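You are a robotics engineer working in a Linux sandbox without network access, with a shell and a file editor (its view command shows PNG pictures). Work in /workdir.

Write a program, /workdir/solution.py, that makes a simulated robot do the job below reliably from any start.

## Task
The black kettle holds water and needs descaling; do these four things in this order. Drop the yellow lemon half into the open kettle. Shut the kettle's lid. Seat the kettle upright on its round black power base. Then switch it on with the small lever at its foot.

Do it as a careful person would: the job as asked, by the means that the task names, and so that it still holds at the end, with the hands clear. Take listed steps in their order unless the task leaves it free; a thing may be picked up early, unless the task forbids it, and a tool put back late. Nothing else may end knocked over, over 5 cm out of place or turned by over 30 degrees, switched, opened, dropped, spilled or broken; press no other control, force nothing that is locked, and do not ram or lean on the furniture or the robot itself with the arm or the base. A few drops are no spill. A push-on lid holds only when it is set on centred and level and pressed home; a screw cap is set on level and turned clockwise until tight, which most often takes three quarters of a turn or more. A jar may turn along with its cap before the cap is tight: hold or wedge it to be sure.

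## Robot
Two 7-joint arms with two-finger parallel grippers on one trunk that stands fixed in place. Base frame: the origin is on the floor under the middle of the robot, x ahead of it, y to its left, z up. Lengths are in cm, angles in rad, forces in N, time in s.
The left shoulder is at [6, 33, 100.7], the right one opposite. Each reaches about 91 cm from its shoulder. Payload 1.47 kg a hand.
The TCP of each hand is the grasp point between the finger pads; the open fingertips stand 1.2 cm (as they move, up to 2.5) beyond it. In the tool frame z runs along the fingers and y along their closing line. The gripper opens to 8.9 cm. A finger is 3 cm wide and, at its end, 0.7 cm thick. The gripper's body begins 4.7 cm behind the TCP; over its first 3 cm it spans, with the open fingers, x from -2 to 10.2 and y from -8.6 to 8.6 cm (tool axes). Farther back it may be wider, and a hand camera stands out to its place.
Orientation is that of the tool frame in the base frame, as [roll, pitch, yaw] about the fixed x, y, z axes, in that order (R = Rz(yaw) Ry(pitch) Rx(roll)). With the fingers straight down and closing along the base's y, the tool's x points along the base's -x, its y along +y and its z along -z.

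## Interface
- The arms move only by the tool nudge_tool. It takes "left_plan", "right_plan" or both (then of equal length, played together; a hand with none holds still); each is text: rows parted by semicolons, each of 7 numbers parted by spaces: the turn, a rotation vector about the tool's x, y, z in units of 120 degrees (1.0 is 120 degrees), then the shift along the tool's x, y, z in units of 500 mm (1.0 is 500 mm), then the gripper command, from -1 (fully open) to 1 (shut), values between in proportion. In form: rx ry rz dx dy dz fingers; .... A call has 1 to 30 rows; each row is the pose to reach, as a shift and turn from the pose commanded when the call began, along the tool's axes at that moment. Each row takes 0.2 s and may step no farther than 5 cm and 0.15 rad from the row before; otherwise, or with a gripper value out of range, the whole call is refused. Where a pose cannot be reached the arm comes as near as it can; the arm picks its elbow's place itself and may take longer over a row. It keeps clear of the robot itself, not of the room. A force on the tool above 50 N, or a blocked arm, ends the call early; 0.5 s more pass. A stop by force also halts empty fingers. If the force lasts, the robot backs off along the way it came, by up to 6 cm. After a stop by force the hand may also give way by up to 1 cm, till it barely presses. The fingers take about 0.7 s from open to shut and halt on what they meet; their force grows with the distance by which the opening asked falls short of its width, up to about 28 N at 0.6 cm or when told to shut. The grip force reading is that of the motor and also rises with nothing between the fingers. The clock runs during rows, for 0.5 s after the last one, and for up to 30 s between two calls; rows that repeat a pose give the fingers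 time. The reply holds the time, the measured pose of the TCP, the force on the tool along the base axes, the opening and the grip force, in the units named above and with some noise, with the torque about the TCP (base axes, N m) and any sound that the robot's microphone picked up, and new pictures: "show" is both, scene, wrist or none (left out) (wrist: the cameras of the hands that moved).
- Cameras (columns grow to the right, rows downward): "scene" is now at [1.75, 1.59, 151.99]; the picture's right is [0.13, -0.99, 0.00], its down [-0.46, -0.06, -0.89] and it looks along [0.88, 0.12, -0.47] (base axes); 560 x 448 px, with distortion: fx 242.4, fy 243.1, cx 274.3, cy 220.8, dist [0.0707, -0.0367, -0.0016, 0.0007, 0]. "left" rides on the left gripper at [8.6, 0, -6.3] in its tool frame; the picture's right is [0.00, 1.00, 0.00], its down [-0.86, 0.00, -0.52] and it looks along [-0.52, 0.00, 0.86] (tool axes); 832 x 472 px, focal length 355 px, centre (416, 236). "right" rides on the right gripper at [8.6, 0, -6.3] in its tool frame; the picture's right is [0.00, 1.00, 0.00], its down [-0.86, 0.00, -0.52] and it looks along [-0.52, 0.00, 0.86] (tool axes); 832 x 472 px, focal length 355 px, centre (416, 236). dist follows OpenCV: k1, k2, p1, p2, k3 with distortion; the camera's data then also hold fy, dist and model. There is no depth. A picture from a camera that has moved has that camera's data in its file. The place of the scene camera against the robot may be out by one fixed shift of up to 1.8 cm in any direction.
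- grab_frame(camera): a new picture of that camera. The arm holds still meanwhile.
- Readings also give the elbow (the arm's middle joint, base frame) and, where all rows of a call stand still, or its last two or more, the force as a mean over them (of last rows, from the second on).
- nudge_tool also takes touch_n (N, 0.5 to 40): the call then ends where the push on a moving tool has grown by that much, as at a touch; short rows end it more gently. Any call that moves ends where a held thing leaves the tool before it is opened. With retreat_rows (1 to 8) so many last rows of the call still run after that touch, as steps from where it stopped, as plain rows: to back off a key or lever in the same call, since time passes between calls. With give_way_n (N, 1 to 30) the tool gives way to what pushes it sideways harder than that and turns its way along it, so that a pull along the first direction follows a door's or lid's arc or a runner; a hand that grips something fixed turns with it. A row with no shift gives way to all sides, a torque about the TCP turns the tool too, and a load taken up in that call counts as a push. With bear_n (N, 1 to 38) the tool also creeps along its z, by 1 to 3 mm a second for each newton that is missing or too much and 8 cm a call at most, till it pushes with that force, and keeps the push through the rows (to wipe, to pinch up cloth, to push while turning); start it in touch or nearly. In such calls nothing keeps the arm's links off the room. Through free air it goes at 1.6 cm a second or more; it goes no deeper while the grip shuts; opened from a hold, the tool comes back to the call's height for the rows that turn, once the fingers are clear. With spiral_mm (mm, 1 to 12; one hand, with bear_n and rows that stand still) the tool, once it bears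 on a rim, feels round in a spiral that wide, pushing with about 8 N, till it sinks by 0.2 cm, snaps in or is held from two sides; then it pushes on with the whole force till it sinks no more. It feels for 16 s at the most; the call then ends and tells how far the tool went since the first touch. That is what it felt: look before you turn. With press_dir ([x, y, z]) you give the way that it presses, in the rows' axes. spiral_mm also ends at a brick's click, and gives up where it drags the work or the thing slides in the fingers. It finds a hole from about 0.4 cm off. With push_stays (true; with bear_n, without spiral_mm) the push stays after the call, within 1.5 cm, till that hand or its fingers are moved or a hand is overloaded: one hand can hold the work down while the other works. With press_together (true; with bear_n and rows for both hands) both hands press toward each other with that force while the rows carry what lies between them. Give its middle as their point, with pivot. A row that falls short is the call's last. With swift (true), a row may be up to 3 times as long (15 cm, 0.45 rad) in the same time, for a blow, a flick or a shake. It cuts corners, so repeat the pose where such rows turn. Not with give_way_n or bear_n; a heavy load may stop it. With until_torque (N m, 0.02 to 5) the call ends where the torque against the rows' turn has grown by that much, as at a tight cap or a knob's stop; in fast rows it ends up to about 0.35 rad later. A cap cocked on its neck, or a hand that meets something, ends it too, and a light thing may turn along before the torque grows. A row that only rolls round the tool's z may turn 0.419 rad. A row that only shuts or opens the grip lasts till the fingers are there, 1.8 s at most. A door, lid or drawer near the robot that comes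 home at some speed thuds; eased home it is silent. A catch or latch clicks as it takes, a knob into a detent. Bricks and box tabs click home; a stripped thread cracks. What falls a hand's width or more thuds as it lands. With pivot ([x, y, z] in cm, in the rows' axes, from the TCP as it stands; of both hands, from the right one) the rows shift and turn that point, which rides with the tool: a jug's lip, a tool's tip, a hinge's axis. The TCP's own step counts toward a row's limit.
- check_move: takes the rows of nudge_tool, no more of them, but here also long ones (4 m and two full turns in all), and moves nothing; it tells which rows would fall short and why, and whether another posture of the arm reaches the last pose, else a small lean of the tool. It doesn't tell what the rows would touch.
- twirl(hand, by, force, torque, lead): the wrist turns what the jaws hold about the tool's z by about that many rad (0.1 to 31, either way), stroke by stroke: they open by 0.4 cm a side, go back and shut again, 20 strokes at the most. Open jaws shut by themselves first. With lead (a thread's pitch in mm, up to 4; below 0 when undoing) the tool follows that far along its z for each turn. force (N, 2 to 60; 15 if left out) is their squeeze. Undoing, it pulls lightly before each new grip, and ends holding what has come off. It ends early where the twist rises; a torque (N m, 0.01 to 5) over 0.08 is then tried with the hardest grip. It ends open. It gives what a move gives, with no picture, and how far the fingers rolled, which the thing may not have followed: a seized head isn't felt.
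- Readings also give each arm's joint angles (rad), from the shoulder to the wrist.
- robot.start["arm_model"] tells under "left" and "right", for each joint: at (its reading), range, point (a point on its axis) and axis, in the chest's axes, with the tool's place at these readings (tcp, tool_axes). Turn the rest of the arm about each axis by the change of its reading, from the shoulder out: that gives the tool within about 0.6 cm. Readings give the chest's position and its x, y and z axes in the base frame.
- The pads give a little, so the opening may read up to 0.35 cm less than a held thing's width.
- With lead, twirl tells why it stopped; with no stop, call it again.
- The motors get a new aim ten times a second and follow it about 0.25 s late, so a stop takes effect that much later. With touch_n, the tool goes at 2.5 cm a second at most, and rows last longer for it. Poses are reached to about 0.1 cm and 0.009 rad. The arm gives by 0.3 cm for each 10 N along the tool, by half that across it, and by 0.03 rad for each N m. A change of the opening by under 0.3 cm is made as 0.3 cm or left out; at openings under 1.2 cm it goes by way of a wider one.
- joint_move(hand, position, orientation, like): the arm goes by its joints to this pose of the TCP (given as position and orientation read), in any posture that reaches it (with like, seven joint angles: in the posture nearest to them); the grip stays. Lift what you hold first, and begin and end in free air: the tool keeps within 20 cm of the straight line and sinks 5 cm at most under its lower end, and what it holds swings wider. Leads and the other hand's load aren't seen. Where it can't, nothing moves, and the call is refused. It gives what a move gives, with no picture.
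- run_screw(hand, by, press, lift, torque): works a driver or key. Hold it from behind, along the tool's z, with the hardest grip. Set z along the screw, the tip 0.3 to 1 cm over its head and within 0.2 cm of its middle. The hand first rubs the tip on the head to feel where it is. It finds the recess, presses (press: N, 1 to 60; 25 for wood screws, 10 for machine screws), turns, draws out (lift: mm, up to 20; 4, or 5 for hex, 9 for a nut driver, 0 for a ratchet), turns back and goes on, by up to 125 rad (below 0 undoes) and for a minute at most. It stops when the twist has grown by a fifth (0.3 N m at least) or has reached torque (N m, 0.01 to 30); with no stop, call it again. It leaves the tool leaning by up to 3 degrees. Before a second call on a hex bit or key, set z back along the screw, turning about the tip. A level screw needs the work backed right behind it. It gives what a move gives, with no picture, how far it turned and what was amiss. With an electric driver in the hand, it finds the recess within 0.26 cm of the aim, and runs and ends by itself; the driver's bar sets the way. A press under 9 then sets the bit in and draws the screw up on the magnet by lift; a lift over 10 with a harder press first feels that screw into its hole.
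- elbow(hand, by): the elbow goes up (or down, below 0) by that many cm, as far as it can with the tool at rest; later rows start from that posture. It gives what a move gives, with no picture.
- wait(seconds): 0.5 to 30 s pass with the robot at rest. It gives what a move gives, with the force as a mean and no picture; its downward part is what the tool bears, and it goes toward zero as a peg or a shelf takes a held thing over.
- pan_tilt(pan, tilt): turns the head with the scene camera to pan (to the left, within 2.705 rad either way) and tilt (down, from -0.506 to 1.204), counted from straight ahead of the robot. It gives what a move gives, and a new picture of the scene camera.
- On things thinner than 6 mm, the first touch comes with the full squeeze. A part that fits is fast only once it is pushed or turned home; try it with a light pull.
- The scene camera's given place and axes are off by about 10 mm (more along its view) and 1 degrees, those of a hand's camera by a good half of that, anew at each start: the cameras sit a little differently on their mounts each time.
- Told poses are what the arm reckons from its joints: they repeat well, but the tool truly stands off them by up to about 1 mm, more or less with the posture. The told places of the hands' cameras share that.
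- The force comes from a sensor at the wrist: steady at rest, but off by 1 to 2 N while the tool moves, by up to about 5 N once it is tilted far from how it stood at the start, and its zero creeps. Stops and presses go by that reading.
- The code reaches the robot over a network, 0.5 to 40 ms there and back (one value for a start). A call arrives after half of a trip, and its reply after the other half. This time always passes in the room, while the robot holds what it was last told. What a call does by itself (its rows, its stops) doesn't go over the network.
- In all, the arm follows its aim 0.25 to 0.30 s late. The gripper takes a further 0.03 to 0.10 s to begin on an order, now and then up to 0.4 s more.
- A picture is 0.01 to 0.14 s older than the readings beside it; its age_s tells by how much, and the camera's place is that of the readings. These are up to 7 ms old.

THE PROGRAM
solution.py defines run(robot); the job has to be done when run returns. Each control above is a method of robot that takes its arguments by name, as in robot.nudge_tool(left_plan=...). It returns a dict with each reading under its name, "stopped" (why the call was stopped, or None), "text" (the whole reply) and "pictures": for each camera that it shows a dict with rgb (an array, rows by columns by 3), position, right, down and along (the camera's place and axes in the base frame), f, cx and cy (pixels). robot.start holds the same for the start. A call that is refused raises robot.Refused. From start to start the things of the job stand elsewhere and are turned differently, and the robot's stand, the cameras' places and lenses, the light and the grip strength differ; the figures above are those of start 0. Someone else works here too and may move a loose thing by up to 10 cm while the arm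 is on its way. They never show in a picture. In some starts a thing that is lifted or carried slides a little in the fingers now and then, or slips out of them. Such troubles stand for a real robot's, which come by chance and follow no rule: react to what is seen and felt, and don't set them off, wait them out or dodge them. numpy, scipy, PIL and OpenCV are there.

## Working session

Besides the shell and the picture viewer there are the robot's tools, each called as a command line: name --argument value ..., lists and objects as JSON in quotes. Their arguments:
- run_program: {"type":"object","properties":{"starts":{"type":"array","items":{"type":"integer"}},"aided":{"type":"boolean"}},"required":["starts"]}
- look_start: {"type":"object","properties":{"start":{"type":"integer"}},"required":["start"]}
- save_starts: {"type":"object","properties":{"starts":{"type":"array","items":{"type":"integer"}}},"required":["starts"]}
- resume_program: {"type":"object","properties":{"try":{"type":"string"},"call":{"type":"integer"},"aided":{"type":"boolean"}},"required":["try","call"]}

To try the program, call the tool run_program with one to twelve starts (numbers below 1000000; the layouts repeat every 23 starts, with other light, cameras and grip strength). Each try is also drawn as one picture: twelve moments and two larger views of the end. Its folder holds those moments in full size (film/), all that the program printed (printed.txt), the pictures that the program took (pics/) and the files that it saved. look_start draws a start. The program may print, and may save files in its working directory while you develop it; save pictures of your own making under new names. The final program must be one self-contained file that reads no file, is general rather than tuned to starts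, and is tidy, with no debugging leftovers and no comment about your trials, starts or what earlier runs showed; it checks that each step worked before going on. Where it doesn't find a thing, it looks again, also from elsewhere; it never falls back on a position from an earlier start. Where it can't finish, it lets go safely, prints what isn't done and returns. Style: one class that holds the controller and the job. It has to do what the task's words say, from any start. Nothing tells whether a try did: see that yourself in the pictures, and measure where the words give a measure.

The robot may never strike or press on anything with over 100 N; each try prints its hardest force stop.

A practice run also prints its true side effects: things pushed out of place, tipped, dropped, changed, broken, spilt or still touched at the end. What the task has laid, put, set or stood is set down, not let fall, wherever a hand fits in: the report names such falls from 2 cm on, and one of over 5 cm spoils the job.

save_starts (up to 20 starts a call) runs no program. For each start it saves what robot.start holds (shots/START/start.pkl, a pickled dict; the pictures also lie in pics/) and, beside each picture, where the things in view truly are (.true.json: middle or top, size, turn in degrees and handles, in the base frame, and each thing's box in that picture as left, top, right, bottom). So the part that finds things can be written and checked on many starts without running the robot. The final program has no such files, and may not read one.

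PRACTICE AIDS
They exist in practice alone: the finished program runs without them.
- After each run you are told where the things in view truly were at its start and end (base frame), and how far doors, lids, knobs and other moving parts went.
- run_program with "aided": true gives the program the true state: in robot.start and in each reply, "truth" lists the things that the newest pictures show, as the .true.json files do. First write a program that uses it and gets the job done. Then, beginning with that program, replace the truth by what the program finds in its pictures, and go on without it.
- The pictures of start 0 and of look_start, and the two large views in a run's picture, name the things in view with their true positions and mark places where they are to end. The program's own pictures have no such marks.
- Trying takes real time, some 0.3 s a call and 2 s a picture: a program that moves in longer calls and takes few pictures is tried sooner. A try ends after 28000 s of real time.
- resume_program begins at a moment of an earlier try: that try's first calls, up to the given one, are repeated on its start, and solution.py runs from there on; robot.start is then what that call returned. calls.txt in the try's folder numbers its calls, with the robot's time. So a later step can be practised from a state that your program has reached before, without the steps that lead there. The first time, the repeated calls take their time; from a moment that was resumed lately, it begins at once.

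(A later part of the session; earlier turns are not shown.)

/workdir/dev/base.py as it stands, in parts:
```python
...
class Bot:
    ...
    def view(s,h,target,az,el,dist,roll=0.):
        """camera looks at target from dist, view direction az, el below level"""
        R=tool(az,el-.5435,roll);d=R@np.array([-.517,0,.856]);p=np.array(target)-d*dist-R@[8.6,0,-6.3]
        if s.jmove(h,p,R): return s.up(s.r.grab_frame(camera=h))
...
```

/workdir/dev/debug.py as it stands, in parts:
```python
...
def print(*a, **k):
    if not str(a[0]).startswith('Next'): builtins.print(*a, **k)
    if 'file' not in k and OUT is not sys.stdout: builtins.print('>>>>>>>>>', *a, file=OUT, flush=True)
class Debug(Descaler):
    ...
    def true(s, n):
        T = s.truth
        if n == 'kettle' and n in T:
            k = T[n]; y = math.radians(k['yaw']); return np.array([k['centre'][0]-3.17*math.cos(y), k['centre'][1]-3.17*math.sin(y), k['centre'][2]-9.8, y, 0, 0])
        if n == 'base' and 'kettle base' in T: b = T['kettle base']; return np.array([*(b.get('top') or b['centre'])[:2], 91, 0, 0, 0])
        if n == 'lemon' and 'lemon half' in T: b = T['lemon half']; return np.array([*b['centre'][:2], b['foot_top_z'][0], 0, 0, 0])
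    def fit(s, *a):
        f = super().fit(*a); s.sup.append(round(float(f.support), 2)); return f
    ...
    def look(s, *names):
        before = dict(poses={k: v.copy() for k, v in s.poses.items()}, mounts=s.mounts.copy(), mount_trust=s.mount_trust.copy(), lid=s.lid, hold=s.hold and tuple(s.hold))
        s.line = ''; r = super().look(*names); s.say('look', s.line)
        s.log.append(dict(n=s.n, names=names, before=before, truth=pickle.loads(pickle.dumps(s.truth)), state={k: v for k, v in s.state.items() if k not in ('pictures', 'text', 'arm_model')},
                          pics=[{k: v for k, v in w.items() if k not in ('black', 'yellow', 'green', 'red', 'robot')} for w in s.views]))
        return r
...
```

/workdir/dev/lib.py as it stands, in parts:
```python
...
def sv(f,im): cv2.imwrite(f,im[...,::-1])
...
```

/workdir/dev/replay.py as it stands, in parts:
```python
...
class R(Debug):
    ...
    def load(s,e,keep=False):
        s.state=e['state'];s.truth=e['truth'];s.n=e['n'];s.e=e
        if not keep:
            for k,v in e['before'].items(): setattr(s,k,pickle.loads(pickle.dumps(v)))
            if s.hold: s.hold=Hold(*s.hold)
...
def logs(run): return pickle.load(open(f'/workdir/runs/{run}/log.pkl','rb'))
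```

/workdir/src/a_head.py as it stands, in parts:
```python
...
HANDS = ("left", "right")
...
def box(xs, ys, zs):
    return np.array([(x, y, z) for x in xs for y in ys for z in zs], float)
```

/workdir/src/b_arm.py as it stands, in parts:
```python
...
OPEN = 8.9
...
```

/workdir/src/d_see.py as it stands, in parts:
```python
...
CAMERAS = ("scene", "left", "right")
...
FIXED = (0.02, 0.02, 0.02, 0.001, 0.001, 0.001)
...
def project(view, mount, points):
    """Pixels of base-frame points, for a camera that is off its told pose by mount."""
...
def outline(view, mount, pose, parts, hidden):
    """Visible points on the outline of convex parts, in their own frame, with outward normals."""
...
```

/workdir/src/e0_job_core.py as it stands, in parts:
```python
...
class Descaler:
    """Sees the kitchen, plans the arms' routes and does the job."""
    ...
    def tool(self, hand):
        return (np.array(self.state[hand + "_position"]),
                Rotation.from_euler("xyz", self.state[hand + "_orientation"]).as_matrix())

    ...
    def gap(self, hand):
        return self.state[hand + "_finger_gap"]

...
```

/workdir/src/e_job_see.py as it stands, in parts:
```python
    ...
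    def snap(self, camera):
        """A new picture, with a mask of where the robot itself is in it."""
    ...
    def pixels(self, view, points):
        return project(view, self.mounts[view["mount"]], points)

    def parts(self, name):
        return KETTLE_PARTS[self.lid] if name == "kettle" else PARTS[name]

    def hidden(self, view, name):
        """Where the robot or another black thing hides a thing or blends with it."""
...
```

```bash
cd /workdir; grep -E "^(015_start25|019_start48|019_start31) " /tmp/reg_base.txt | cut -c1-170; cat dev/q8.py; cat dev/crops.py
```

```text
015_start25 11 look  K82/50(-0.0 -0.1 z-0.0 y0 t0.0/0) B83/33(-0.0 -0.2) L77(0.1 0.1) C56[ 47.63 -20.6   90.99   0.  ] K85(-0.2 -0.1 z0.0 y0 t0.0/0) B83(-0.1 -0.1) L77(0.
015_start25 16 look  K84(-0.1 0.0 z0.0 y-0 t0.0/0) B82(0.0 -0.1) L83(-0.1 -0.0)
015_start25 20 look  K85(-0.0 0.1 z-0.0 y0 t0.0/0) B82(0.1 -0.1) L81(-0.0 -0.0)
015_start25 28 look  K87(-0.1 -0.0 z0.0 y0 t0.0/0) B82(-0.0 -0.2)
015_start25 32 look  K85(-0.1 0.0 z-0.0 y0 t0.0/0) B82(0.0 -0.1)
015_start25 36 look  K84(-0.0 0.1 z0.0 y0 t0.0/0) B82(0.0 -0.1)
015_start25 41 look  K84(-0.1 0.1 z-0.0 y0 t0.0/0) B82(0.0 -0.1)
015_start25 50 look  K85(-0.1 0.0 z0.0 y-0 t0.0/0) B83(0.1 -0.0)
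015_start25 59 look  K81(-0.0 0.1 z0.0 y-0 t0.0/0) B83(0.1 -0.0)
015_start25 63 look  K80(0.0 0.0 z0.0 y-1 t0.0/0) B83(0.1 -0.0)
015_start25 74 look  K82(-0.0 0.0 z0.0 y-0 t0.0/0) B83(0.1 -0.0)
015_start25 86 look  K74(-0.1 -0.2 z0.0 y-1 t0.0/0) B74(-0.1 -0.2)
015_start25 90 look  K73(-0.2 -0.2 z0.0 y-1 t0.0/0) B71(-0.1 -0.2)
015_start25 97 look  K72(-0.0 0.1 z0.2 y-0 t1.0/1) B67/69(-0.2 -0.2)
015_start25 101 look  K73(-0.2 0.0 z0.1 y-0 t0.2/1) B67/32(-0.1 -0.2)
015_start25 106 look  K68(0.4 -0.3 z0.0 y-1 t1.8/1) B64/63(2.2 -1.9)
015_start25 125 look  K80(0.2 -0.2 z-0.0 y-1 t0.7/0) B61/83(0.0 0.0)
015_start25 131 look  K76(0.1 -0.3 z-0.0 y-1 t0.5/0) B77(-0.0 -0.1)
015_start25 135 look  K72(0.2 -0.3 z-0.1 y-1 t0.3/0) B78(-0.1 -0.3)
015_start25 141 look  K78(0.1 -0.2 z-0.0 y0 t0.4/0) B76(-0.0 -0.1)
019_start31 12 look  K83/54(0.0 0.3 z0.0 y-0 t0.0/0) B76/36(0.2 0.6) C46[ 47.73 -29.87  91.     0.01] K85(-0.1 0.7 z0.0 y-0 t0.0/0) B77(0.2 1.0) C48/46[ 47.88 -29.66  91.
019_start31 17 look  K84(0.2 0.6 z0.0 y-0 t0.0/0) B79(0.4 0.8) L81(0.2 0.8) K84(0.2 0.7 z0.0 y-0 t0.0/0) B79(0.5 0.9) L82(0.2 0.8)
019_start31 21 look  K84(0.3 0.8 z0.0 y-0 t0.0/0) B79(0.5 0.9) L83(0.3 0.8)
019_start31 30 look  K86(0.2 0.8 z0.0 y-0 t0.0/0) B75(0.5 0.6)
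019_start31 34 look  K85(0.2 0.7 z0.0 y-0 t0.0/0) B76(0.5 0.6)
019_start31 38 look  K85(0.2 0.7 z0.0 y-0 t0.0/0) B77(0.4 0.7)
019_start31 43 look  K84(0.2 0.7 z0.0 y-0 t0.0/0) B78(0.3 0.8)
019_start31 52 look  K84(0.2 0.7 z-0.0 y-0 t0.0/0) B79(0.4 0.8)
019_start31 58 look  K80(0.3 0.7 z0.0 y-0 t0.0/0) B75(0.1 0.3)
019_start31 62 look  K76(0.2 0.4 z-0.0 y-0 t0.0/0) B75(-0.0 0.2)
019_start31 73 look  K85(0.2 0.5 z0.0 y-0 t0.0/0) B79(0.3 0.6)
019_start31 86 look  K69(0.3 -0.1 z0.0 y-0 t0.0/0) B68/69(0.6 -0.3)
019_start31 90 look  K60/68(0.1 -0.2 z-0.0 y-0 t0.0/0) B73(0.4 -0.2)
019_start31 98 look  K75(0.2 0.5 z0.1 y1 t2.1/1) B70(0.2 -0.2)
019_start31 103 look  K67(-0.1 0.3 z-0.0 y1 t1.2/1) B56/53(0.3 -0.2)
019_start31 108 look  K77(0.4 -0.1 z-0.3 y1 t0.4/1) B50/51MISS
019_start31 128 look  K84(0.7 -0.5 z-0.1 y-0 t5.0/5) B85(0.2 0.3)
019_start31 139 look  K79(0.7 -0.8 z-0.1 y0 t4.6/5) B50/66(-0.2 0.1)
019_start31 143 look  K80(0.6 -0.8 z-0.2 y0 t4.3/5) B46/56(-0.5 -0.2)
019_start31 151 look  K78(0.6 0.0 z-0.1 y-0 t2.0/2) B73MISS
019_start31 155 look  K68(-0.1 -0.1 z-0.1 y-0 t0.9/0) B74MISS
019_start31 159 look  K67(-0.0 -0.1 z-0.0 y1 t0.3/1) B74MISS
019_start31 163 look  K74(0.2 -0.1 z-0.1 y1 t0.3/1) B69MISS
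019_start31 168 look  K75(0.2 -0.2 z-0.1 y1 t0.5/1) B46/36MISS
019_start31 187 look  K83(-0.1 0.2 z-0.0 y1 t0.3/0) B85(0.1 0.2)
019_start31 195 look  K81(-0.1 -0.2 z-0.1 y-0 t0.7/0) B82(-0.1 -0.0)
019_start31 199 look  K77(-0.1 -0.2 z-0.0 y-1 t1.2/0) B75(-0.0 -0.0)
019_start31 206 look  K81(-0.1 -0.2 z-0.1 y-0 t0.8/0) B80(-0.1 -0.0)
019_start31 215 look  K83(-0.2 0.1 z-0.0 y1 t0.4/0) B81(0.1 0.2)
019_start48 12 look  K80/43(0.2 0.0 z0.0 y0 t0.0/0) B83/16(0.4 0.0) C55[ 48.09 -20.8   90.99   0.01] K84(0.3 -0.2 z-0.0 y-0 t0.0/0) B83(0.5 -0.3) C55/55[ 48.14 -20.86  90
019_start48 17 look  K83(0.0 0.0 z0.0 y-0 t0.0/0) B82(0.1 -0.2) L81(-0.1 -0.0) K83(0.0 0.1 z0.0 y-0 t0.0/0) B81(0.1 -0.1) L80(-0.1 -0.0)
019_start48 21 look  K82(-0.0 0.1 z-0.0 y-0 t0.0/0) B82(0.1 -0.1) L76(-0.0 -0.0)
019_start48 40 look  K85(-0.0 0.1 z0.0 y-0 t0.0/0) B81(-0.0 -0.1)
019_start48 44 look  K83(0.0 0.2 z-0.0 y-0 t0.0/0) B80(-0.1 -0.0)
019_start48 49 look  K83(-0.0 0.1 z-0.0 y0 t0.0/0) B80(-0.1 -0.0)
019_start48 54 look  K83(-0.0 0.1 z-0.0 y0 t0.0/0) B80(-0.0 -0.0)
019_start48 63 look  K83(-0.1 0.1 z0.0 y-0 t0.0/0) B82(0.0 -0.0)
019_start48 70 look  K81(0.0 0.1 z0.0 y-1 t0.0/0) B82(-0.0 -0.1)
019_start48 74 look  K81(-0.0 -0.0 z0.0 y-1 t0.0/0) B79(-0.1 -0.1)
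019_start48 85 look  K80(-0.0 0.1 z0.0 y-0 t0.0/0) B82(0.0 -0.0)
019_start48 96 look  K82(-0.2 -0.1 z0.0 y-0 t0.0/0) B76(-0.1 -0.1)
019_start48 100 look  K77(-0.1 -0.1 z0.0 y-0 t0.0/0) B74(-0.1 -0.0)
019_start48 107 look  K73(-0.1 0.2 z0.2 y-0 t1.6/2) B73(-0.2 -0.1)
019_start48 111 look  K69(0.1 0.0 z0.2 y-1 t0.2/0) B36/43MISS
019_start48 116 look  K67(0.1 -0.3 z-0.1 y-0 t1.3/0) B59/76(2.0 -1.8)
019_start48 136 look  K76(-0.1 -0.0 z-0.0 y0 t0.2/0) B61/83(0.0 0.1)
019_start48 142 look  K73(-0.1 -0.3 z-0.1 y-0 t0.5/0) B81(-0.1 -0.1)
019_start48 146 look  K72(-0.1 -0.2 z-0.1 y0 t0.1/0) B76(-0.2 -0.2)
019_start48 154 look  K74(-0.2 -0.1 z-0.0 y1 t0.6/0) B81(-0.1 -0.1)
019_start48 161 look  K75(0.0 -0.2 z-0.0 y-0 t0.8/0) B83(0.0 0.0)
# usage: q8.py run thing n n ...: overlays round a thing
exec(open('/workdir/dev/replay.py').read())
L=logs(sys.argv[1]); name=sys.argv[2]; outs=[]
for n in map(int,sys.argv[3:]):
    e=[x for x in L if x['n']==n][0]
    r=R(); r.load(e); r.look(*e['names']); print(r.mounts.reshape(3,6)*[1,1,1,57,57,57]); row=[]
    c3=r.poses[name][:3]+UP*(12 if name=='kettle' else 2); hw={'kettle':20,'lemon':7,'base':13}[name]
    for k,v in enumerate(r.views):
        c=r.pixels(v,c3); w=hw*pixels_per_cm(v,c3); S=220
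        M=np.array([[S/w,0,S-c[0]*S/w],[0,S/w,S-c[1]*S/w]])
        o=cv2.warpAffine((255*(v['rgb']/255.)**.5).astype('uint8'),M,(2*S,2*S),flags=cv2.INTER_CUBIC)
        for nm,col in zip(('kettle','base','lemon'),((0,255,0),(255,0,0),(0,0,255))):
            if nm in r.poses:
                P,_=outline(v,r.mounts[v['mount']],r.poses[nm],r.parts(nm),r.hidden(v,nm))
                for p in r.pixels(v,placed(r.poses[nm],P)): cv2.circle(o,tuple(np.round(M@np.r_[p,1]).astype(int).tolist()),1,col,-1)
        cv2.putText(o,f'{n} {CAMERAS[k]}',(5,20),0,.6,(255,255,0),1); row.append(o)
    outs.append(np.hstack(row))
sv('/tmp/o.png',np.vstack(outs))
# usage: crops.py run x y z halfwidth n n n ...
exec(open('/workdir/dev/replay.py').read())
L=logs(sys.argv[1]); c3=np.array(sys.argv[2:5],float); hw=float(sys.argv[5])
outs=[]
for n in [int(a) for a in sys.argv[6:]] or [e['n'] for e in L]:
    e=[x for x in L if x['n']==n][0]
    r=R(); r.load(e); row=[]
    for k,v in enumerate(e['pics']):
        c=r.pixels(v,c3); w=hw*pixels_per_cm(v,c3); S=150
        im=(255*(v['rgb']/255.)**.5).astype('uint8')
        M=np.array([[S/w,0,S-c[0]*S/w],[0,S/w,S-c[1]*S/w]])
        o=cv2.warpAffine(im,M,(2*S,2*S),flags=cv2.INTER_CUBIC); cv2.putText(o,f'{n} {CAMERAS[k]}',(5,20),0,.6,(255,255,0),1)
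        row.append(o)
    outs.append(np.vstack(row))
sv('/tmp/o.png',np.hstack(outs))
```

```bash
cd /workdir; cat > dev/q9.py <<'EOF'
# usage: q9.py run upto: mounts after each fit, chain replay; and mounts fitted with true poses
exec(open('/workdir/dev/replay.py').read())
for f in sys.argv[3:]: exec(open(f).read())
L=logs(sys.argv[1]); sc=np.tile([1,1,1,57.3,57.3,57.3],3)
s=R(); s.say=lambda*a:0
for it in range(2):
  for e in L:
    if e['before']['hold'] or 'kettle' not in e['truth'] or e['truth']['kettle']['tilt']>0: continue
    s.load(e,keep=True); s.lid=e['before']['lid']; s.views=[s.snap(c) for c in CAMERAS]
    s.poses={n:s.true(n) for n in ('kettle','base') }
    for h,v in zip(HANDS,s.views[1:]):
        if s.gap(h)>OPEN-.15: s.calibrate(h,v)
    f=s.fit(s.parts('kettle'),'black',s.views,[s.hidden(v,'kettle') for v in s.views],s.poses['kettle'],(.1,.1,.05,.01,.001,.001))
    if f.support>.6: s.adopt(f)
print('true   ',s.mounts*sc)
class Q(R):
    def adopt(s,f):
        super().adopt(f); builtins.print('%-7s'%s.what,s.mounts*sc,'%.2f'%f.support)
    def calibrate(s,h,v): s.what=h; s.sup=[]; super().calibrate(h,v); s.sup[-1]>.35 or builtins.print(h,'calib fails',s.sup)
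    def find(s,n): s.what=n; return super().find(n)
s=Q()
for e in L:
    if e['n']>int(sys.argv[2]): break
    s.load(e,keep=True); s.look(*e['names'])
EOF
python3 dev/q9.py 019_start31 21 | cut -c1-200; python3 dev/q9.py 019_start28 25 | cut -c1-200
```

```text
true    [ 0.09  0.57  2.59  0.14 -0.03 -0.2   0.02 -0.35  0.67 -0.1  -0.45 -0.21 -0.39  0.61 -1.18  0.24  0.04 -0.03]
left calib fails [0.22]
right calib fails [0.2]
kettle  [-0.1   0.24  2.55 -0.05 -0.17 -0.16 -0.29  0.03  0.25  0.01 -0.5   0.18 -0.18  0.21 -0.96  0.04 -0.33  0.07] 0.83
base    [-0.19  0.37  2.49  0.06 -0.23 -0.24 -0.39 -0.01  0.25 -0.09 -0.46  0.17 -0.21  0.36 -0.97  0.3  -0.41 -0.08] 0.76
counter [-0.11  0.28  2.47 -0.07 -0.26 -0.35 -0.4  -0.03  0.21 -0.14 -0.35  0.17 -0.21  0.35 -0.98  0.25 -0.46 -0.09] 0.46
kettle  [-0.2   0.26  2.6  -0.1  -0.36 -0.33 -0.44 -0.13  0.31 -0.09 -0.41 -0.05 -0.3   0.46 -0.91  0.42 -0.52  0.01] 0.85
base    [-0.42  0.42  2.58  0.07 -0.31 -0.38 -0.48 -0.27  0.29 -0.31 -0.51 -0.12 -0.34  0.55 -0.9   0.62 -0.52 -0.06] 0.77
counter [-0.31  0.35  2.62 -0.04 -0.31 -0.42 -0.52 -0.22  0.3  -0.32 -0.29 -0.37 -0.34  0.57 -0.97  0.55 -0.57 -0.06] 0.48
 12    11 look  K83/54(0.0 0.3 z0.0 y-0 t0.0/0) B76/36(0.2 0.6) C46[ 47.73 -29.87  91.     0.01] K85(-0.1 0.7 z0.0 y-0 t0.0/0) B77(0.2 1.0) C48/46[ 47.88 -29.66  91.     0.01]
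left calib fails [0.19]
right   [-0.23  0.25  2.8  -0.03 -0.37 -0.45 -0.61 -0.27  0.38 -0.31 -0.38 -0.4  -0.11  0.58 -0.8   0.65 -0.65 -0.08] 0.47
kettle  [-0.24  0.16  2.89 -0.04 -0.26 -0.34 -0.74 -0.42  0.7  -0.33 -0.26 -0.32 -0.15  0.57 -0.81  0.62 -0.45  0.01] 0.84
base    [-0.29  0.19  2.89  0.01 -0.25 -0.36 -0.76 -0.42  0.69 -0.34 -0.28 -0.34 -0.15  0.59 -0.81  0.67 -0.44 -0.01] 0.79
lemon   [-0.33  0.19  2.93  0.   -0.2  -0.35 -0.74 -0.43  0.78 -0.34 -0.26 -0.33 -0.15  0.58 -0.81  0.66 -0.43  0.  ] 0.81
kettle  [-0.36  0.17  2.92 -0.01 -0.22 -0.32 -0.78 -0.47  0.83 -0.37 -0.24 -0.33 -0.15  0.59 -0.82  0.67 -0.43  0.04] 0.84
base    [-0.4   0.19  2.93  0.03 -0.21 -0.34 -0.8  -0.47  0.83 -0.37 -0.27 -0.34 -0.15  0.6  -0.82  0.71 -0.43  0.02] 0.79
lemon   [-0.44  0.19  2.97  0.02 -0.16 -0.33 -0.79 -0.48  0.91 -0.37 -0.24 -0.34 -0.15  0.6  -0.82  0.7  -0.42  0.04] 0.82
 17    21 look  K84(0.2 0.6 z0.0 y-0 t0.0/0) B79(0.4 0.8) L81(0.2 0.8) K84(0.2 0.7 z0.0 y-0 t0.0/0) B79(0.5 0.9) L82(0.2 0.8)
left calib fails [0.31]
right   [-0.44  0.2   2.97  0.03 -0.17 -0.34 -0.79 -0.47  0.91 -0.37 -0.25 -0.34 -0.16  0.6  -0.81  0.71 -0.42  0.02] 0.48
kettle  [-0.46  0.2   2.96  0.03 -0.18 -0.32 -0.83 -0.47  0.9  -0.37 -0.23 -0.34 -0.16  0.6  -0.81  0.72 -0.43  0.03] 0.84
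base    [-0.48  0.21  2.96  0.05 -0.17 -0.34 -0.84 -0.47  0.9  -0.37 -0.24 -0.35 -0.16  0.61 -0.81  0.75 -0.42  0.02] 0.79
lemon   [-0.54  0.2   3.01  0.03 -0.11 -0.33 -0.78 -0.49  1.18 -0.37 -0.2  -0.32 -0.16  0.6  -0.82  0.72 -0.42  0.04] 0.83
 21    24 look  K84(0.3 0.8 z0.0 y-0 t0.0/0) B79(0.5 0.9) L83(0.3 0.8)
true    [ 0.73 -0.61 -0.39 -0.7   1.41 -0.08  0.53  0.28 -0.6   0.55 -0.31 -0.16 -0.16 -0.18  0.51  0.17 -0.32  0.32]
left calib fails [0.19]
right calib fails [0.3]
kettle  [ 0.79 -0.08 -0.55 -0.24  0.97 -0.34  0.03 -0.17 -0.22  0.1  -0.06 -0.05 -0.1  -0.33 -0.1   0.32 -0.26  0.22] 0.76
base    [ 0.51 -0.23 -0.34 -0.37  1.39 -0.13  0.15 -0.15 -0.37  0.12 -0.09 -0.06 -0.03 -0.41 -0.08  0.06 -0.3   0.23] 0.76
counter [ 0.75 -0.28 -0.23 -0.45  1.34 -0.17  0.11 -0.09 -0.52  0.19  0.04  0.05  0.   -0.38 -0.09 -0.01 -0.36  0.16] 0.50
kettle  [ 0.78 -0.32 -0.46 -0.5   1.29 -0.28  0.19 -0.17 -0.24  0.22  0.01  0.07 -0.1  -0.26  0.55  0.14 -0.37  0.26] 0.83
base    [ 0.69 -0.54 -0.2  -0.6   1.55 -0.16  0.28 -0.15 -0.46  0.24 -0.21 -0.08 -0.03 -0.33  0.55 -0.02 -0.14  0.4 ] 0.78
counter [ 0.87 -0.6  -0.06 -0.62  1.54  0.06  0.22 -0.09 -0.65  0.28 -0.07 -0.05  0.   -0.26  0.45 -0.02 -0.2   0.23] 0.53
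 15    16 look  K76/47(0.1 0.4 z-0.0 y-0 t0.0/0) B76/47(0.3 -0.1) C50[ 48.11 -25.78  90.99   0.01] K83(0.0 0.0 z0.0 y0 t0.0/0) B78(0.2 -0.5) C53/53[ 48.11 -25.61  90.99   0.  ]
left calib fails [0.1]
right   [ 0.75 -0.56 -0.1  -0.62  1.53  0.09  0.21 -0.04 -0.76  0.26 -0.07 -0.03 -0.16 -0.22  0.5   0.03 -0.19  0.25] 0.43
kettle  [ 0.65 -0.58 -0.24 -0.65  1.57  0.09  0.2  -0.03 -0.79  0.24 -0.07 -0.04 -0.15 -0.22  0.5   0.04 -0.23  0.28] 0.82
base    [ 0.37 -0.83  0.2  -0.61  2.05  0.46 -0.04 -0.31 -0.05  0.32  0.16  0.26 -0.25 -0.23  0.5  -0.01  0.46  0.54] 0.79
lemon   [ 0.35 -0.82  0.22 -0.61  2.06  0.46 -0.05 -0.31 -0.05  0.31  0.16  0.26 -0.25 -0.23  0.5   0.    0.45  0.55] 0.78
kettle  [ 0.26 -0.84  0.1  -0.64  2.08  0.45 -0.06 -0.3  -0.1   0.29  0.17  0.24 -0.23 -0.23  0.5   0.02  0.38  0.6 ] 0.82
base    [ 0.21 -0.89  0.17 -0.63  2.14  0.52 -0.11 -0.34  0.02  0.3   0.19  0.3  -0.25 -0.22  0.5   0.05  0.49  0.65] 0.80
lemon   [ 0.2  -0.89  0.17 -0.63  2.14  0.52 -0.11 -0.35  0.02  0.3   0.19  0.3  -0.25 -0.22  0.5   0.05  0.49  0.66] 0.79
 21    28 look  K82(-0.0 -0.1 z0.0 y-0 t0.0/0) B79(0.6 -0.9) L78(0.9 -0.9) K82(0.2 -0.3 z0.0 y-1 t0.0/0) B80(0.7 -0.8) L79(1.1 -0.8)
left calib fails [0.04]
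right   [ 0.21 -0.88  0.16 -0.62  2.14  0.52 -0.1  -0.34  0.03  0.3   0.19  0.31 -0.26 -0.21  0.49  0.05  0.49  0.64] 0.36
kettle  [ 0.19 -0.88  0.13 -0.63  2.15  0.51 -0.11 -0.35  0.03  0.29  0.2   0.31 -0.25 -0.21  0.48  0.06  0.48  0.68] 0.82
base    [ 0.18 -0.87  0.12 -0.62  2.14  0.52 -0.12 -0.35  0.02  0.29  0.2   0.31 -0.25 -0.21  0.48  0.07  0.48  0.68] 0.80
lemon   [ 0.18 -0.87  0.13 -0.62  2.14  0.51 -0.11 -0.36  0.03  0.28  0.2   0.3  -0.25 -0.21  0.48  0.08  0.48  0.69] 0.75
 25    31 look  K82(0.3 -0.4 z-0.0 y-1 t0.0/0) B80(0.7 -0.8) L75(1.1 -0.8)
```

```bash
cd /workdir; cat > dev/q10.py <<'EOF'
exec(open('/workdir/dev/replay.py').read())
out=[]
for run,n,k in (('019_start31',12,1),('019_start31',21,1),('019_start28',25,1),('019_start28',25,2)):
    e=[x for x in logs(run) if x['n']==n][0]; s=R(); s.load(e); v=s.snap(CAMERAS[k]); h=CAMERAS[k]
    point,axes=s.tool(h); im=(255*(v['rgb']/255.)**.6).astype('uint8').copy()
    for side in (1,-1):
        P=box([-1.46, 1.46], [side * 4.43, side * 5.17], [-0.4, 1.16]) @ axes.T+point
        for p in project(v,np.zeros(6),P): cv2.circle(im,(int(p[0]),int(p[1])),2,(0,255,0),-1)
    out.append(im)
sv('/tmp/o.png',np.vstack([np.hstack(out[:2]),np.hstack(out[2:])]))
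EOF
python3 dev/q10.py
```

```text
(no output)
```

View /tmp/o.png

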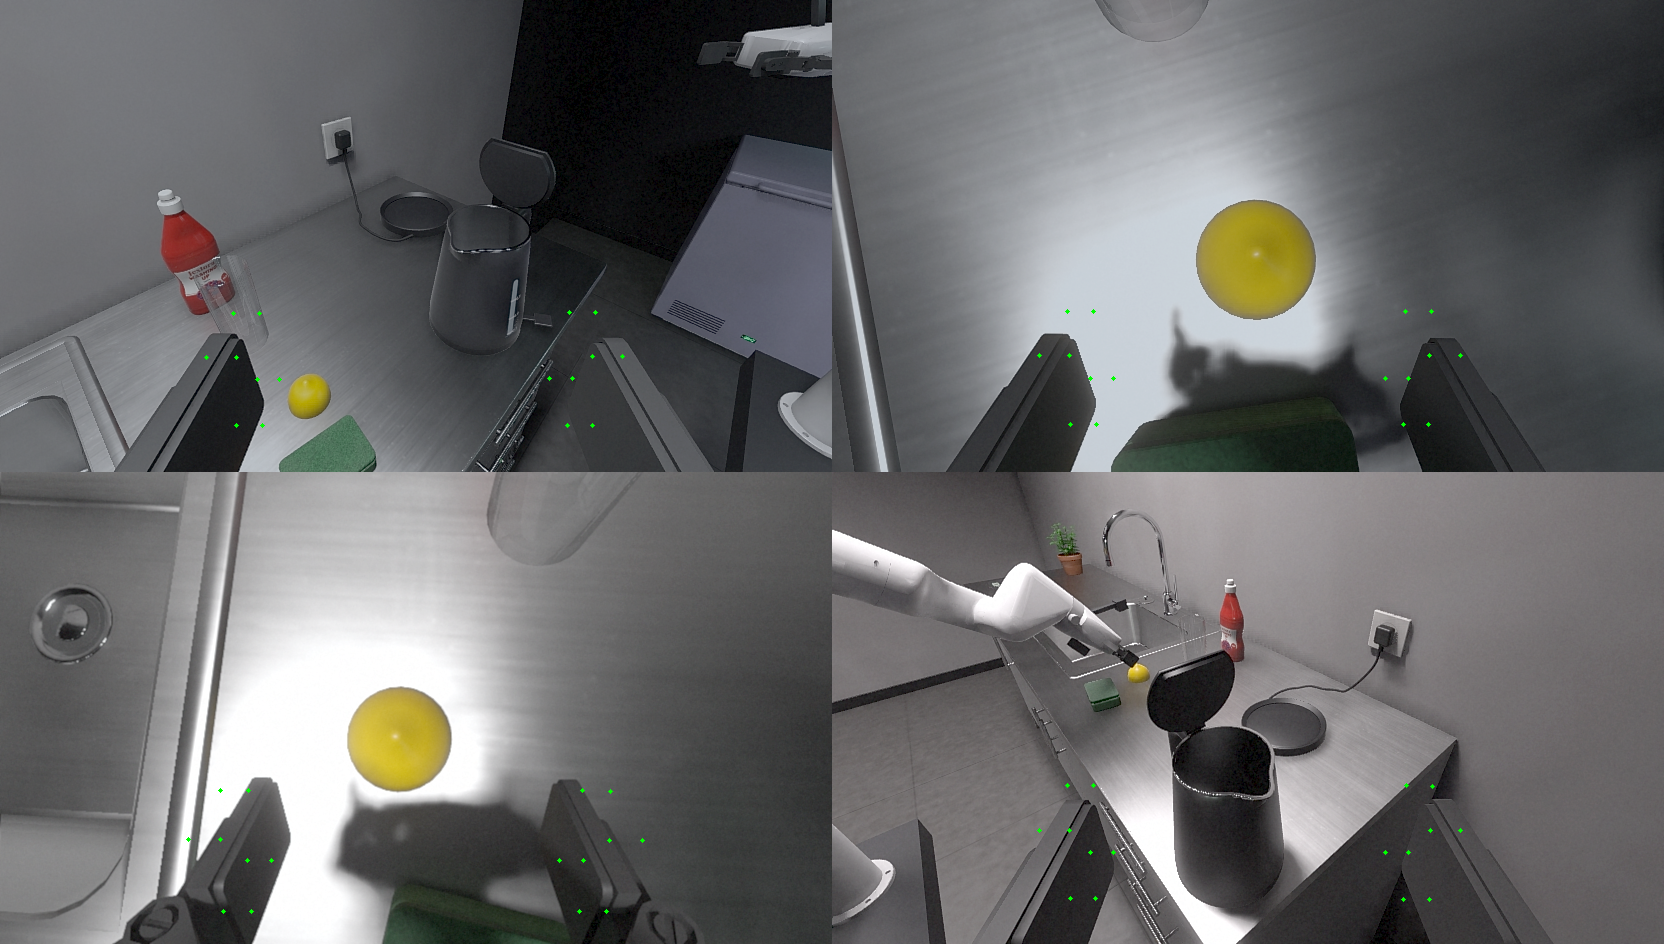

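```bash
cd /workdir; cp -r src src_v2; cat > dev/q11.py <<'EOF'
# fingertip calibration over all runs, from zero mounts, first 3 looks
exec(open('/workdir/dev/replay.py').read())
for f in sys.argv[1:]: exec(open(f).read())
sc=np.array([1,1,1,57.3,57.3,57.3]); tiles=[]
for run in sorted(os.path.basename(p) for p in glob.glob('/workdir/runs/019*')+glob.glob('/workdir/runs/015*')) if (os:=__import__('os')) else 0:
    L=logs(run); line=run
    for k,h in ((1,'left'),(2,'right')):
        line+='  '+h[0]
        for e in L[:4]:
            s=R(); s.load(e,keep=True); s.sup=[]
            if s.gap(h)<OPEN-.15: line+='      -      '; continue
            v=s.snap(h); s.calibrate(h,v); point,axes=s.tool(h)
            d=s.pixels(v,point)-project(v,np.zeros(6),point)
            line+=' %2d(%3.0f %3.0f %4.1f)'%(100*s.sup[-1],*d,s.mounts[6*k+2])
            if e is L[2] and len(tiles)<12:
                im=(255*(v['rgb']/255.)**.6).astype('uint8').copy()
                P,_=outline(v,s.mounts[v['mount']],np.r_[point,0,0,0],[p@axes.T for p in FINGERS],0*v['robot'])
                for p in s.pixels(v,point+P): cv2.circle(im,(int(p[0]+.5),int(p[1]+.5)),1,(0,255,0),-1)
                tiles.append(im[250:,100:-100])
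    builtins.print(line)
sv('/tmp/o.png',np.vstack([np.hstack(tiles[i:i+3]) for i in range(0,12,3)]))
EOF
cat > /tmp/p1.py <<'EOF'
FINGERS=[box([-1.46, 1.46], [side * 4.43, side * 5.17], [-4, 1.16]) for side in (1,-1)]
def calibrate(self, hand, view):
    point, axes = self.tool(hand)
    left = np.zeros_like(view["robot"]); left[:, :int(view["cx"])] = 1
    fit = self.fit([finger @ axes.T for finger in FINGERS], "black", [view, view], [left, 1 - left], np.r_[point, 0, 0, 0], FIXED)
    if fit.support > 0.35:
        self.adopt(fit)
Descaler.calibrate=calibrate
EOF
python3 dev/q11.py /tmp/p1.py
```

```text
015_start0  l 56( -5  16  0.4) 56( -6  18  0.4) 57( -6  17  0.4) 56( -5  16  0.4)  r 35( 10  -6  0.2) 51( 14  11  0.8) 85( 30  15  1.3)      -      
015_start1  l 67( -8  11  0.1) 67( -8  12  0.1) 67( -7  12  0.1) 68( -8  12  0.1)  r 68( -6 -14 -0.1) 69( -6 -14 -0.1) 69( -6 -14 -0.1) 69( -6 -14 -0.1)
015_start10  l 65( -9  21  0.3) 63( -8  21  0.3)      -            -        r 70( 10  12  0.3) 69( 10  12  0.3) 70( 11  13  0.3) 68( 11  13  0.3)
015_start11  l 63( -3   6 -0.3) 62( -2   6 -0.3) 65( -2   7 -0.3) 65( -3   6 -0.3)  r 50(  8   9 -0.3) 49( 11  10 -0.3) 53(  9  10 -0.3)      -      
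015_start25  l 69( -6 -23 -0.4) 76( -8 -23 -0.5) 76( -8 -22 -0.5)      -        r 52(  6   2 -0.2) 47(  1   5  0.0) 51(  6   2 -0.2) 52(  6   2 -0.2)
015_start26  l 47(-12   3  0.1) 47(-13   3  0.1) 46(-13 -16 -0.4) 45(-12   4  0.1)  r 46(-12  -2 -0.2) 42(-13  -2 -0.1) 76(-18 -21 -0.2)      -      
015_start4  l 74(-13  -6 -0.1) 86(-14 -10 -0.2) 86(-13  -8 -0.2)      -        r 46(  7  -4 -0.8) 44(  6  -4 -0.9) 45(  7  -4 -0.8) 44(  7  -4 -0.9)
015_start5  l 34(  0   0  0.0) 32(  0   0  0.0) 24(  0   0  0.0)      -        r 45(  7 -10 -0.9) 45(  7 -10 -0.9) 44(  7 -10 -0.9) 45(  5 -10 -1.0)
015_start6  l 66( -7  -2 -0.5) 71( -6  -3 -0.5) 67( -7  -3 -0.5)      -        r 55(-10   8  0.4) 56( -9   9  0.4) 55( -9   8  0.4) 54(-10   8  0.4)
015_start7  l 77(-16   9 -0.2) 82(-16  11 -0.2) 76(-17  10 -0.2)      -        r 49(  1   9 -0.5) 57(  8  11 -0.1) 46(  1   9 -0.5) 59(  8  13 -0.0)
015_start8  l 68( -9 -20 -0.9) 66(-10 -20 -0.9) 70(-10 -21 -1.0)      -        r 65(  2  -6 -0.6) 65(  2  -6 -0.6) 65(  2  -6 -0.6) 65(  2  -6 -0.6)
015_start9  l 72(-20 -17 -1.0) 73(-21 -16 -1.0) 74(-21 -17 -1.0) 72(-20 -17 -1.0)  r 32(  0   0  0.0) 41( -1 -11 -0.4) 66(  3 -27 -1.1)      -      
019_start23  l 71( -5   9  0.4) 72( -5  10  0.4) 77( -6   7  0.3) 72( -5   8  0.4)  r 61(  3   9 -0.2) 68(  3   9 -0.2) 65(  3  10 -0.1)      -      
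019_start24  l 62(-10   8 -0.2) 75(-12   7 -0.3) 74(-12   8 -0.3)      -        r 61(  4 -22 -1.0) 48(  3  -5 -0.4) 48(  4  -0 -0.3) 50(  4 -14 -0.7)
019_start27  l 73(-12  23  0.5) 82(-12  24  0.6) 81(-11  22  0.5)      -        r 52(  1   8  0.4) 46( -9   4 -0.2) 43( -8   4 -0.2) 54(  1   8  0.3)
019_start28  l 37(  5 -10 -0.8) 53( -4  14 -0.6) 51(  0 -25 -1.6) 41(  2 -10 -1.0)  r 42(  0  -8 -0.5) 43( -1  -4 -0.4) 41( -0  -8 -0.5) 42( -1  -8 -0.5)
019_start29  l 65( 14  10 -0.3) 72( 20  15 -0.2) 73( 20  15 -0.1)      -        r 63(-13  30  1.4) 64(-12  30  1.4) 64(-12  30  1.4) 64(-13  30  1.4)
019_start30  l 45(  3  13 -0.3) 60( 10  14  0.0) 60( 10  14  0.0)      -        r 56( -1 -15 -0.2) 57( -1 -16 -0.2) 57( -1 -16 -0.2) 57( -2 -16 -0.2)
019_start31  l 43(  0   3 -0.3) 41(  9  31  0.8) 49(  7  28  0.7)      -        r 41(  3 -25 -1.2) 37(  2  -7 -0.7) 34(  0   0  0.0) 41(  3 -24 -1.2)
019_start32  l 60(-18  15  0.3) 60(-18  15  0.3) 59(-19  15  0.3) 60(-19  15  0.3)  r 65( 14  21 -0.7) 72( 14  18 -0.7) 72( 16  18 -0.7)      -      
019_start33  l 60( -6  24  1.0)      -            -            -        r 61(-18  -5 -0.5) 62(-17  -5 -0.5) 61(-17  -5 -0.5) 60(-17  -5 -0.5)
019_start34  l 57( 17  12 -0.3) 57( 17  12 -0.3) 59( 17  12 -0.3) 59( 17  12 -0.3)  r 50(-10  19  0.6) 45(-12  19  0.5) 50( -8  21  0.8)      -      
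019_start48  l 71( -8   9  0.1) 76( -9   2 -0.1) 65( -9   5  0.0)      -        r 46( 13 -14 -0.3) 46( 13 -14 -0.3) 47( 13 -15 -0.3) 48( 13 -14 -0.3)
019_start49  l 56(  4  26  0.7) 61(  9  28  1.0) 59(  9  28  1.0) 56(  3  27  0.7)  r 46( -3  15  0.1) 49(  4  19 -0.1) 42( -4  20  0.2)      -      
```

View /tmp/o.png

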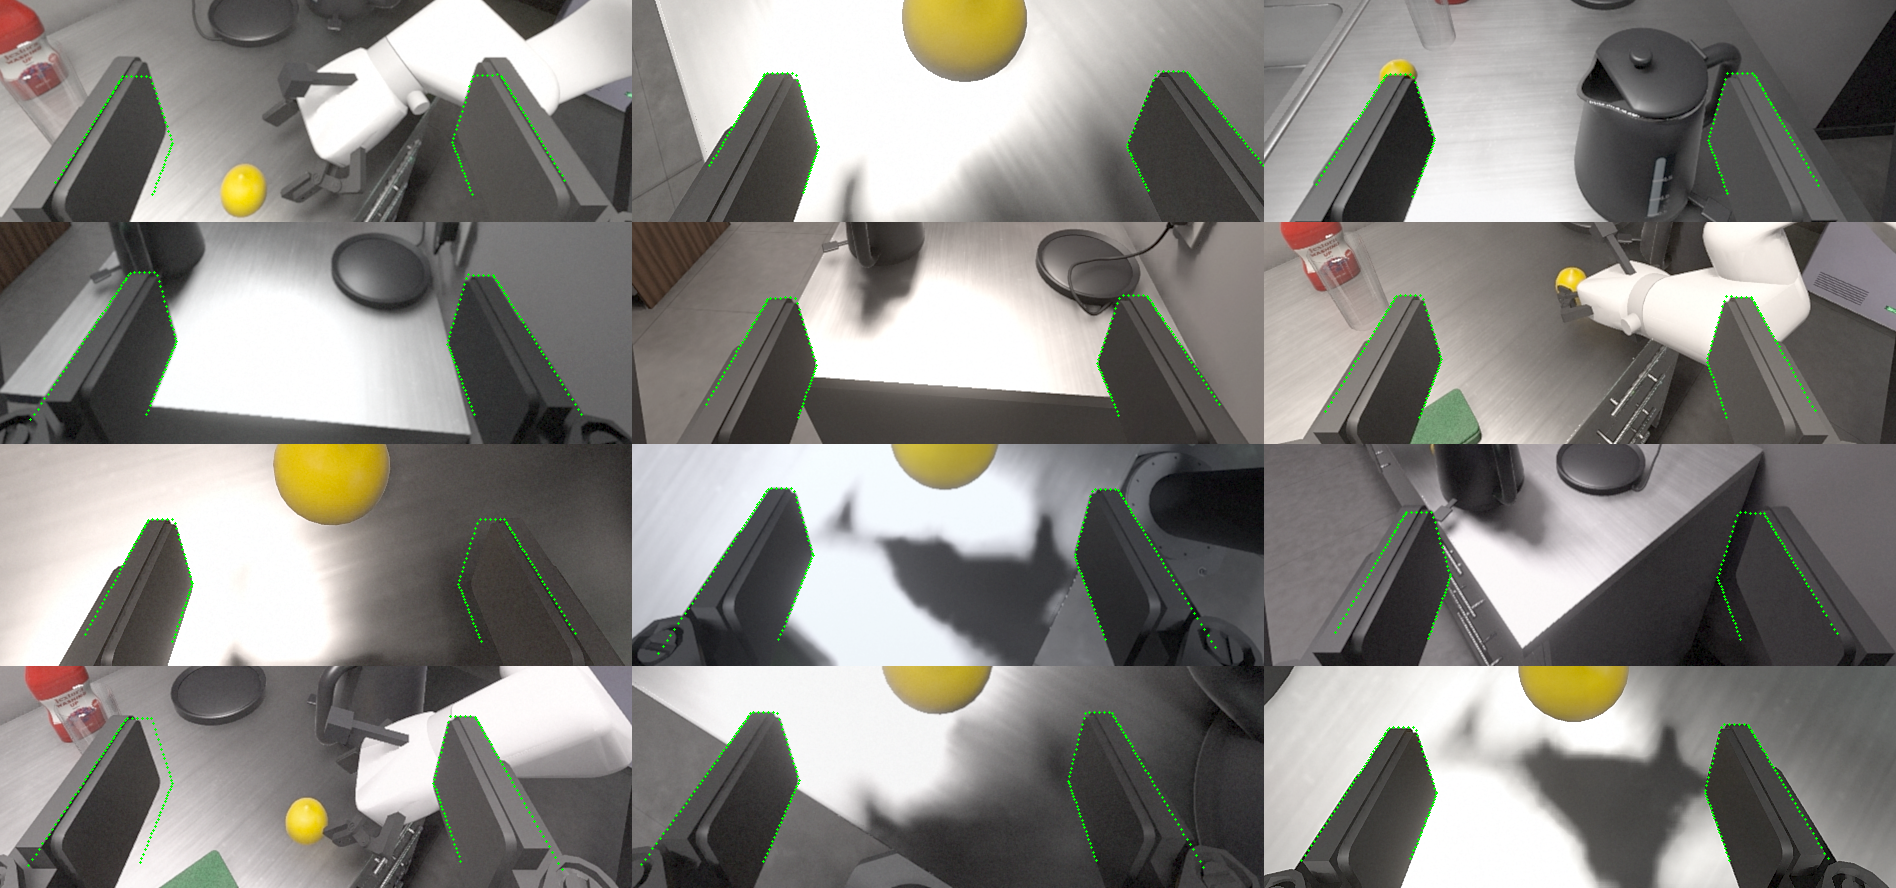

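```bash
cd /workdir; cat > dev/q11.py <<'EOF'
# fingertip calibration over all runs on the running mean of open-hand pictures
import os
exec(open('/workdir/dev/replay.py').read())
FINGERS=[box([-1.46, 1.46], [side * 4.43, side * 5.17], [-4, 1.16]) for side in (1,-1)]
tiles=[]
for run in sorted(os.path.basename(p) for p in glob.glob('/workdir/runs/019*')+glob.glob('/workdir/runs/015*')):
    L=logs(run)
    for k,h in ((1,'left'),(2,'right')):
        line=run+'  '+h[0]; ims=[]
        for e in L:
            s=R(); s.load(e,keep=True); s.sup=[]
            if s.gap(h)<OPEN-.15 or len(ims)>5 or ims and np.linalg.norm(s.tool(h)[0]-last)<3: continue
            v=s.snap(h); ims.append(v['black']); point,axes=s.tool(h); last=point
            v['black']=np.mean(ims,0)
            left = np.zeros_like(v["robot"]); left[:, :int(v["cx"])] = 1
            f=s.fit([finger @ axes.T for finger in FINGERS], "black", [v, v], [left, 1 - left], np.r_[point, 0, 0, 0], FIXED)
            s.mounts=f.mounts
            d=s.pixels(v,point)-project(v,np.zeros(6),point)
            line+=' %2d(%3.0f %3.0f %4.1f)'%(100*s.sup[-1],*d,s.mounts[6*k+2])
            if len(ims)==3 and len(tiles)<24:
                im=np.dstack([np.clip((np.exp(-v['black'])-45)/765,0,1)**.5*255]*3).astype('uint8')
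                P,_=outline(v,s.mounts[v['mount']],np.r_[point,0,0,0],[p@axes.T for p in FINGERS],0*v['robot'])
                for p in s.pixels(v,point+P): cv2.circle(im,(int(p[0]+.5),int(p[1]+.5)),1,(0,255,0),-1)
                tiles.append(im[270:,100:-100])
        builtins.print(line)
sv('/tmp/o.png',np.vstack([np.hstack(tiles[i:i+3]) for i in range(0,18,3)]))
EOF
python3 dev/q11.py
```

```text
015_start0  l 56( -5  16  0.4)
015_start0  r 35( 10  -6  0.2) 37(  7  -2  0.3) 37( 12  -4  0.3) 38( 12  -2  0.2)
015_start1  l 67( -8  11  0.1)
015_start1  r 68( -6 -14 -0.1)
015_start10  l 65( -9  21  0.3) 71( -3  20  0.3) 71(-10  19  0.3) 69( -9  22  0.3) 66( -8  21  0.3) 65( -8  22  0.3)
015_start10  r 70( 10  12  0.3) 73( 11  11  0.3) 54(  1   9 -0.2)
015_start11  l 63( -3   6 -0.3)
015_start11  r 50(  8   9 -0.3) 51( 11   9 -0.3) 52(  9  10 -0.3) 51(  8  10 -0.3)
015_start25  l 69( -6 -23 -0.4) 73( -8 -23 -0.5) 74( -8 -22 -0.5) 74( -7 -21 -0.4)
015_start25  r 52(  6   2 -0.2)
015_start26  l 47(-12   3  0.1)
015_start26  r 46(-12  -2 -0.2) 42( -8   1  0.1) 51(-18  -6 -0.6) 40( -7   0  0.2)
015_start4  l 74(-13  -6 -0.1) 84(-14  -9 -0.2) 86(-13  -8 -0.2) 84(-13  -9 -0.2)
015_start4  r 46(  7  -4 -0.8)
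015_start5  l 34( -8   2 -0.4) 33( -5   6 -0.2) 30( -6   4 -0.3) 28( -9   6 -0.3)
015_start5  r 45(  7 -10 -0.9)
015_start6  l 66( -7  -2 -0.5) 62( -7  -3 -0.5) 64( -8  -3 -0.5) 62( -8  -3 -0.5)
015_start6  r 55(-10   8  0.4)
015_start7  l 77(-16   9 -0.2) 76(-16  11 -0.2) 77(-17  10 -0.2) 76(-16  10 -0.1)
015_start7  r 49(  1   9 -0.5)
015_start8  l 68( -9 -20 -0.9) 71(-10 -21 -0.9) 59( -9 -22 -0.9) 71( -8 -19 -0.8)
015_start8  r 65(  2  -6 -0.6)
015_start9  l 72(-20 -17 -1.0)
015_start9  r 32( -1  -2 -0.3) 40( -1  -9 -0.3) 39(  3  -6 -0.4) 40(  2  -6 -0.5)
019_start23  l 71( -5   9  0.4)
019_start23  r 61(  3   9 -0.2) 64(  3   9 -0.2) 65(  3   9 -0.1) 56(  4   9 -0.1)
019_start24  l 62(-10   8 -0.2) 69(-12   8 -0.2) 72(-12   8 -0.3) 70(-11   8 -0.2)
019_start24  r 61(  4 -22 -1.0)
019_start27  l 73(-12  23  0.5) 81(-12  24  0.6) 81(-11  22  0.5) 79(-12  24  0.5)
019_start27  r 52(  1   8  0.4)
019_start28  l 37(  5 -10 -0.8) 46(  1  23 -0.1) 47( -3   2 -0.9) 48( -1  16 -0.5) 44( -1   2 -0.9) 44( -3   1 -0.9)
019_start28  r 42(  0  -8 -0.5) 49(  1  11  0.0) 40(  1  -6 -0.4)
019_start29  l 65( 14  10 -0.3) 72( 20  15 -0.2) 73( 20  15 -0.1) 72( 14  12 -0.2)
019_start29  r 63(-13  30  1.4)
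019_start30  l 45(  3  13 -0.3) 60(  9  14  0.0) 61( 10  14  0.0) 61(  8  16 -0.0)
019_start30  r 56( -1 -15 -0.2)
019_start31  l 43(  0   3 -0.3) 40( -1   2 -0.3) 38( -3   5 -0.3) 40(  1   3 -0.3)
019_start31  r 41(  3 -25 -1.2)
019_start32  l 60(-18  15  0.3) 57(-19  15  0.3) 59(-20  15  0.2) 57(-18  16  0.3)
019_start32  r 65( 14  21 -0.7) 71( 14  18 -0.7) 72( 16  18 -0.7) 72( 15  20 -0.7) 72( 14  18 -0.7) 72( 13  20 -0.7)
019_start33  l 60( -6  24  1.0) 62( -9  27  1.0) 62( -5  28  1.1) 61( -6  24  1.0)
019_start33  r 61(-18  -5 -0.5)
019_start34  l 57( 17  12 -0.3)
019_start34  r 50(-10  19  0.6) 49( -8  21  0.7) 51( -8  22  0.8) 50( -7  22  0.7)
019_start48  l 71( -8   9  0.1) 71( -8   6  0.1) 69( -9   8  0.1) 75(-10   5 -0.0)
019_start48  r 46( 13 -14 -0.3)
019_start49  l 56(  4  26  0.7)
019_start49  r 46( -3  15  0.1) 43( -2   3 -0.2) 45( -4  20  0.3) 43( -3   2 -0.2)
```

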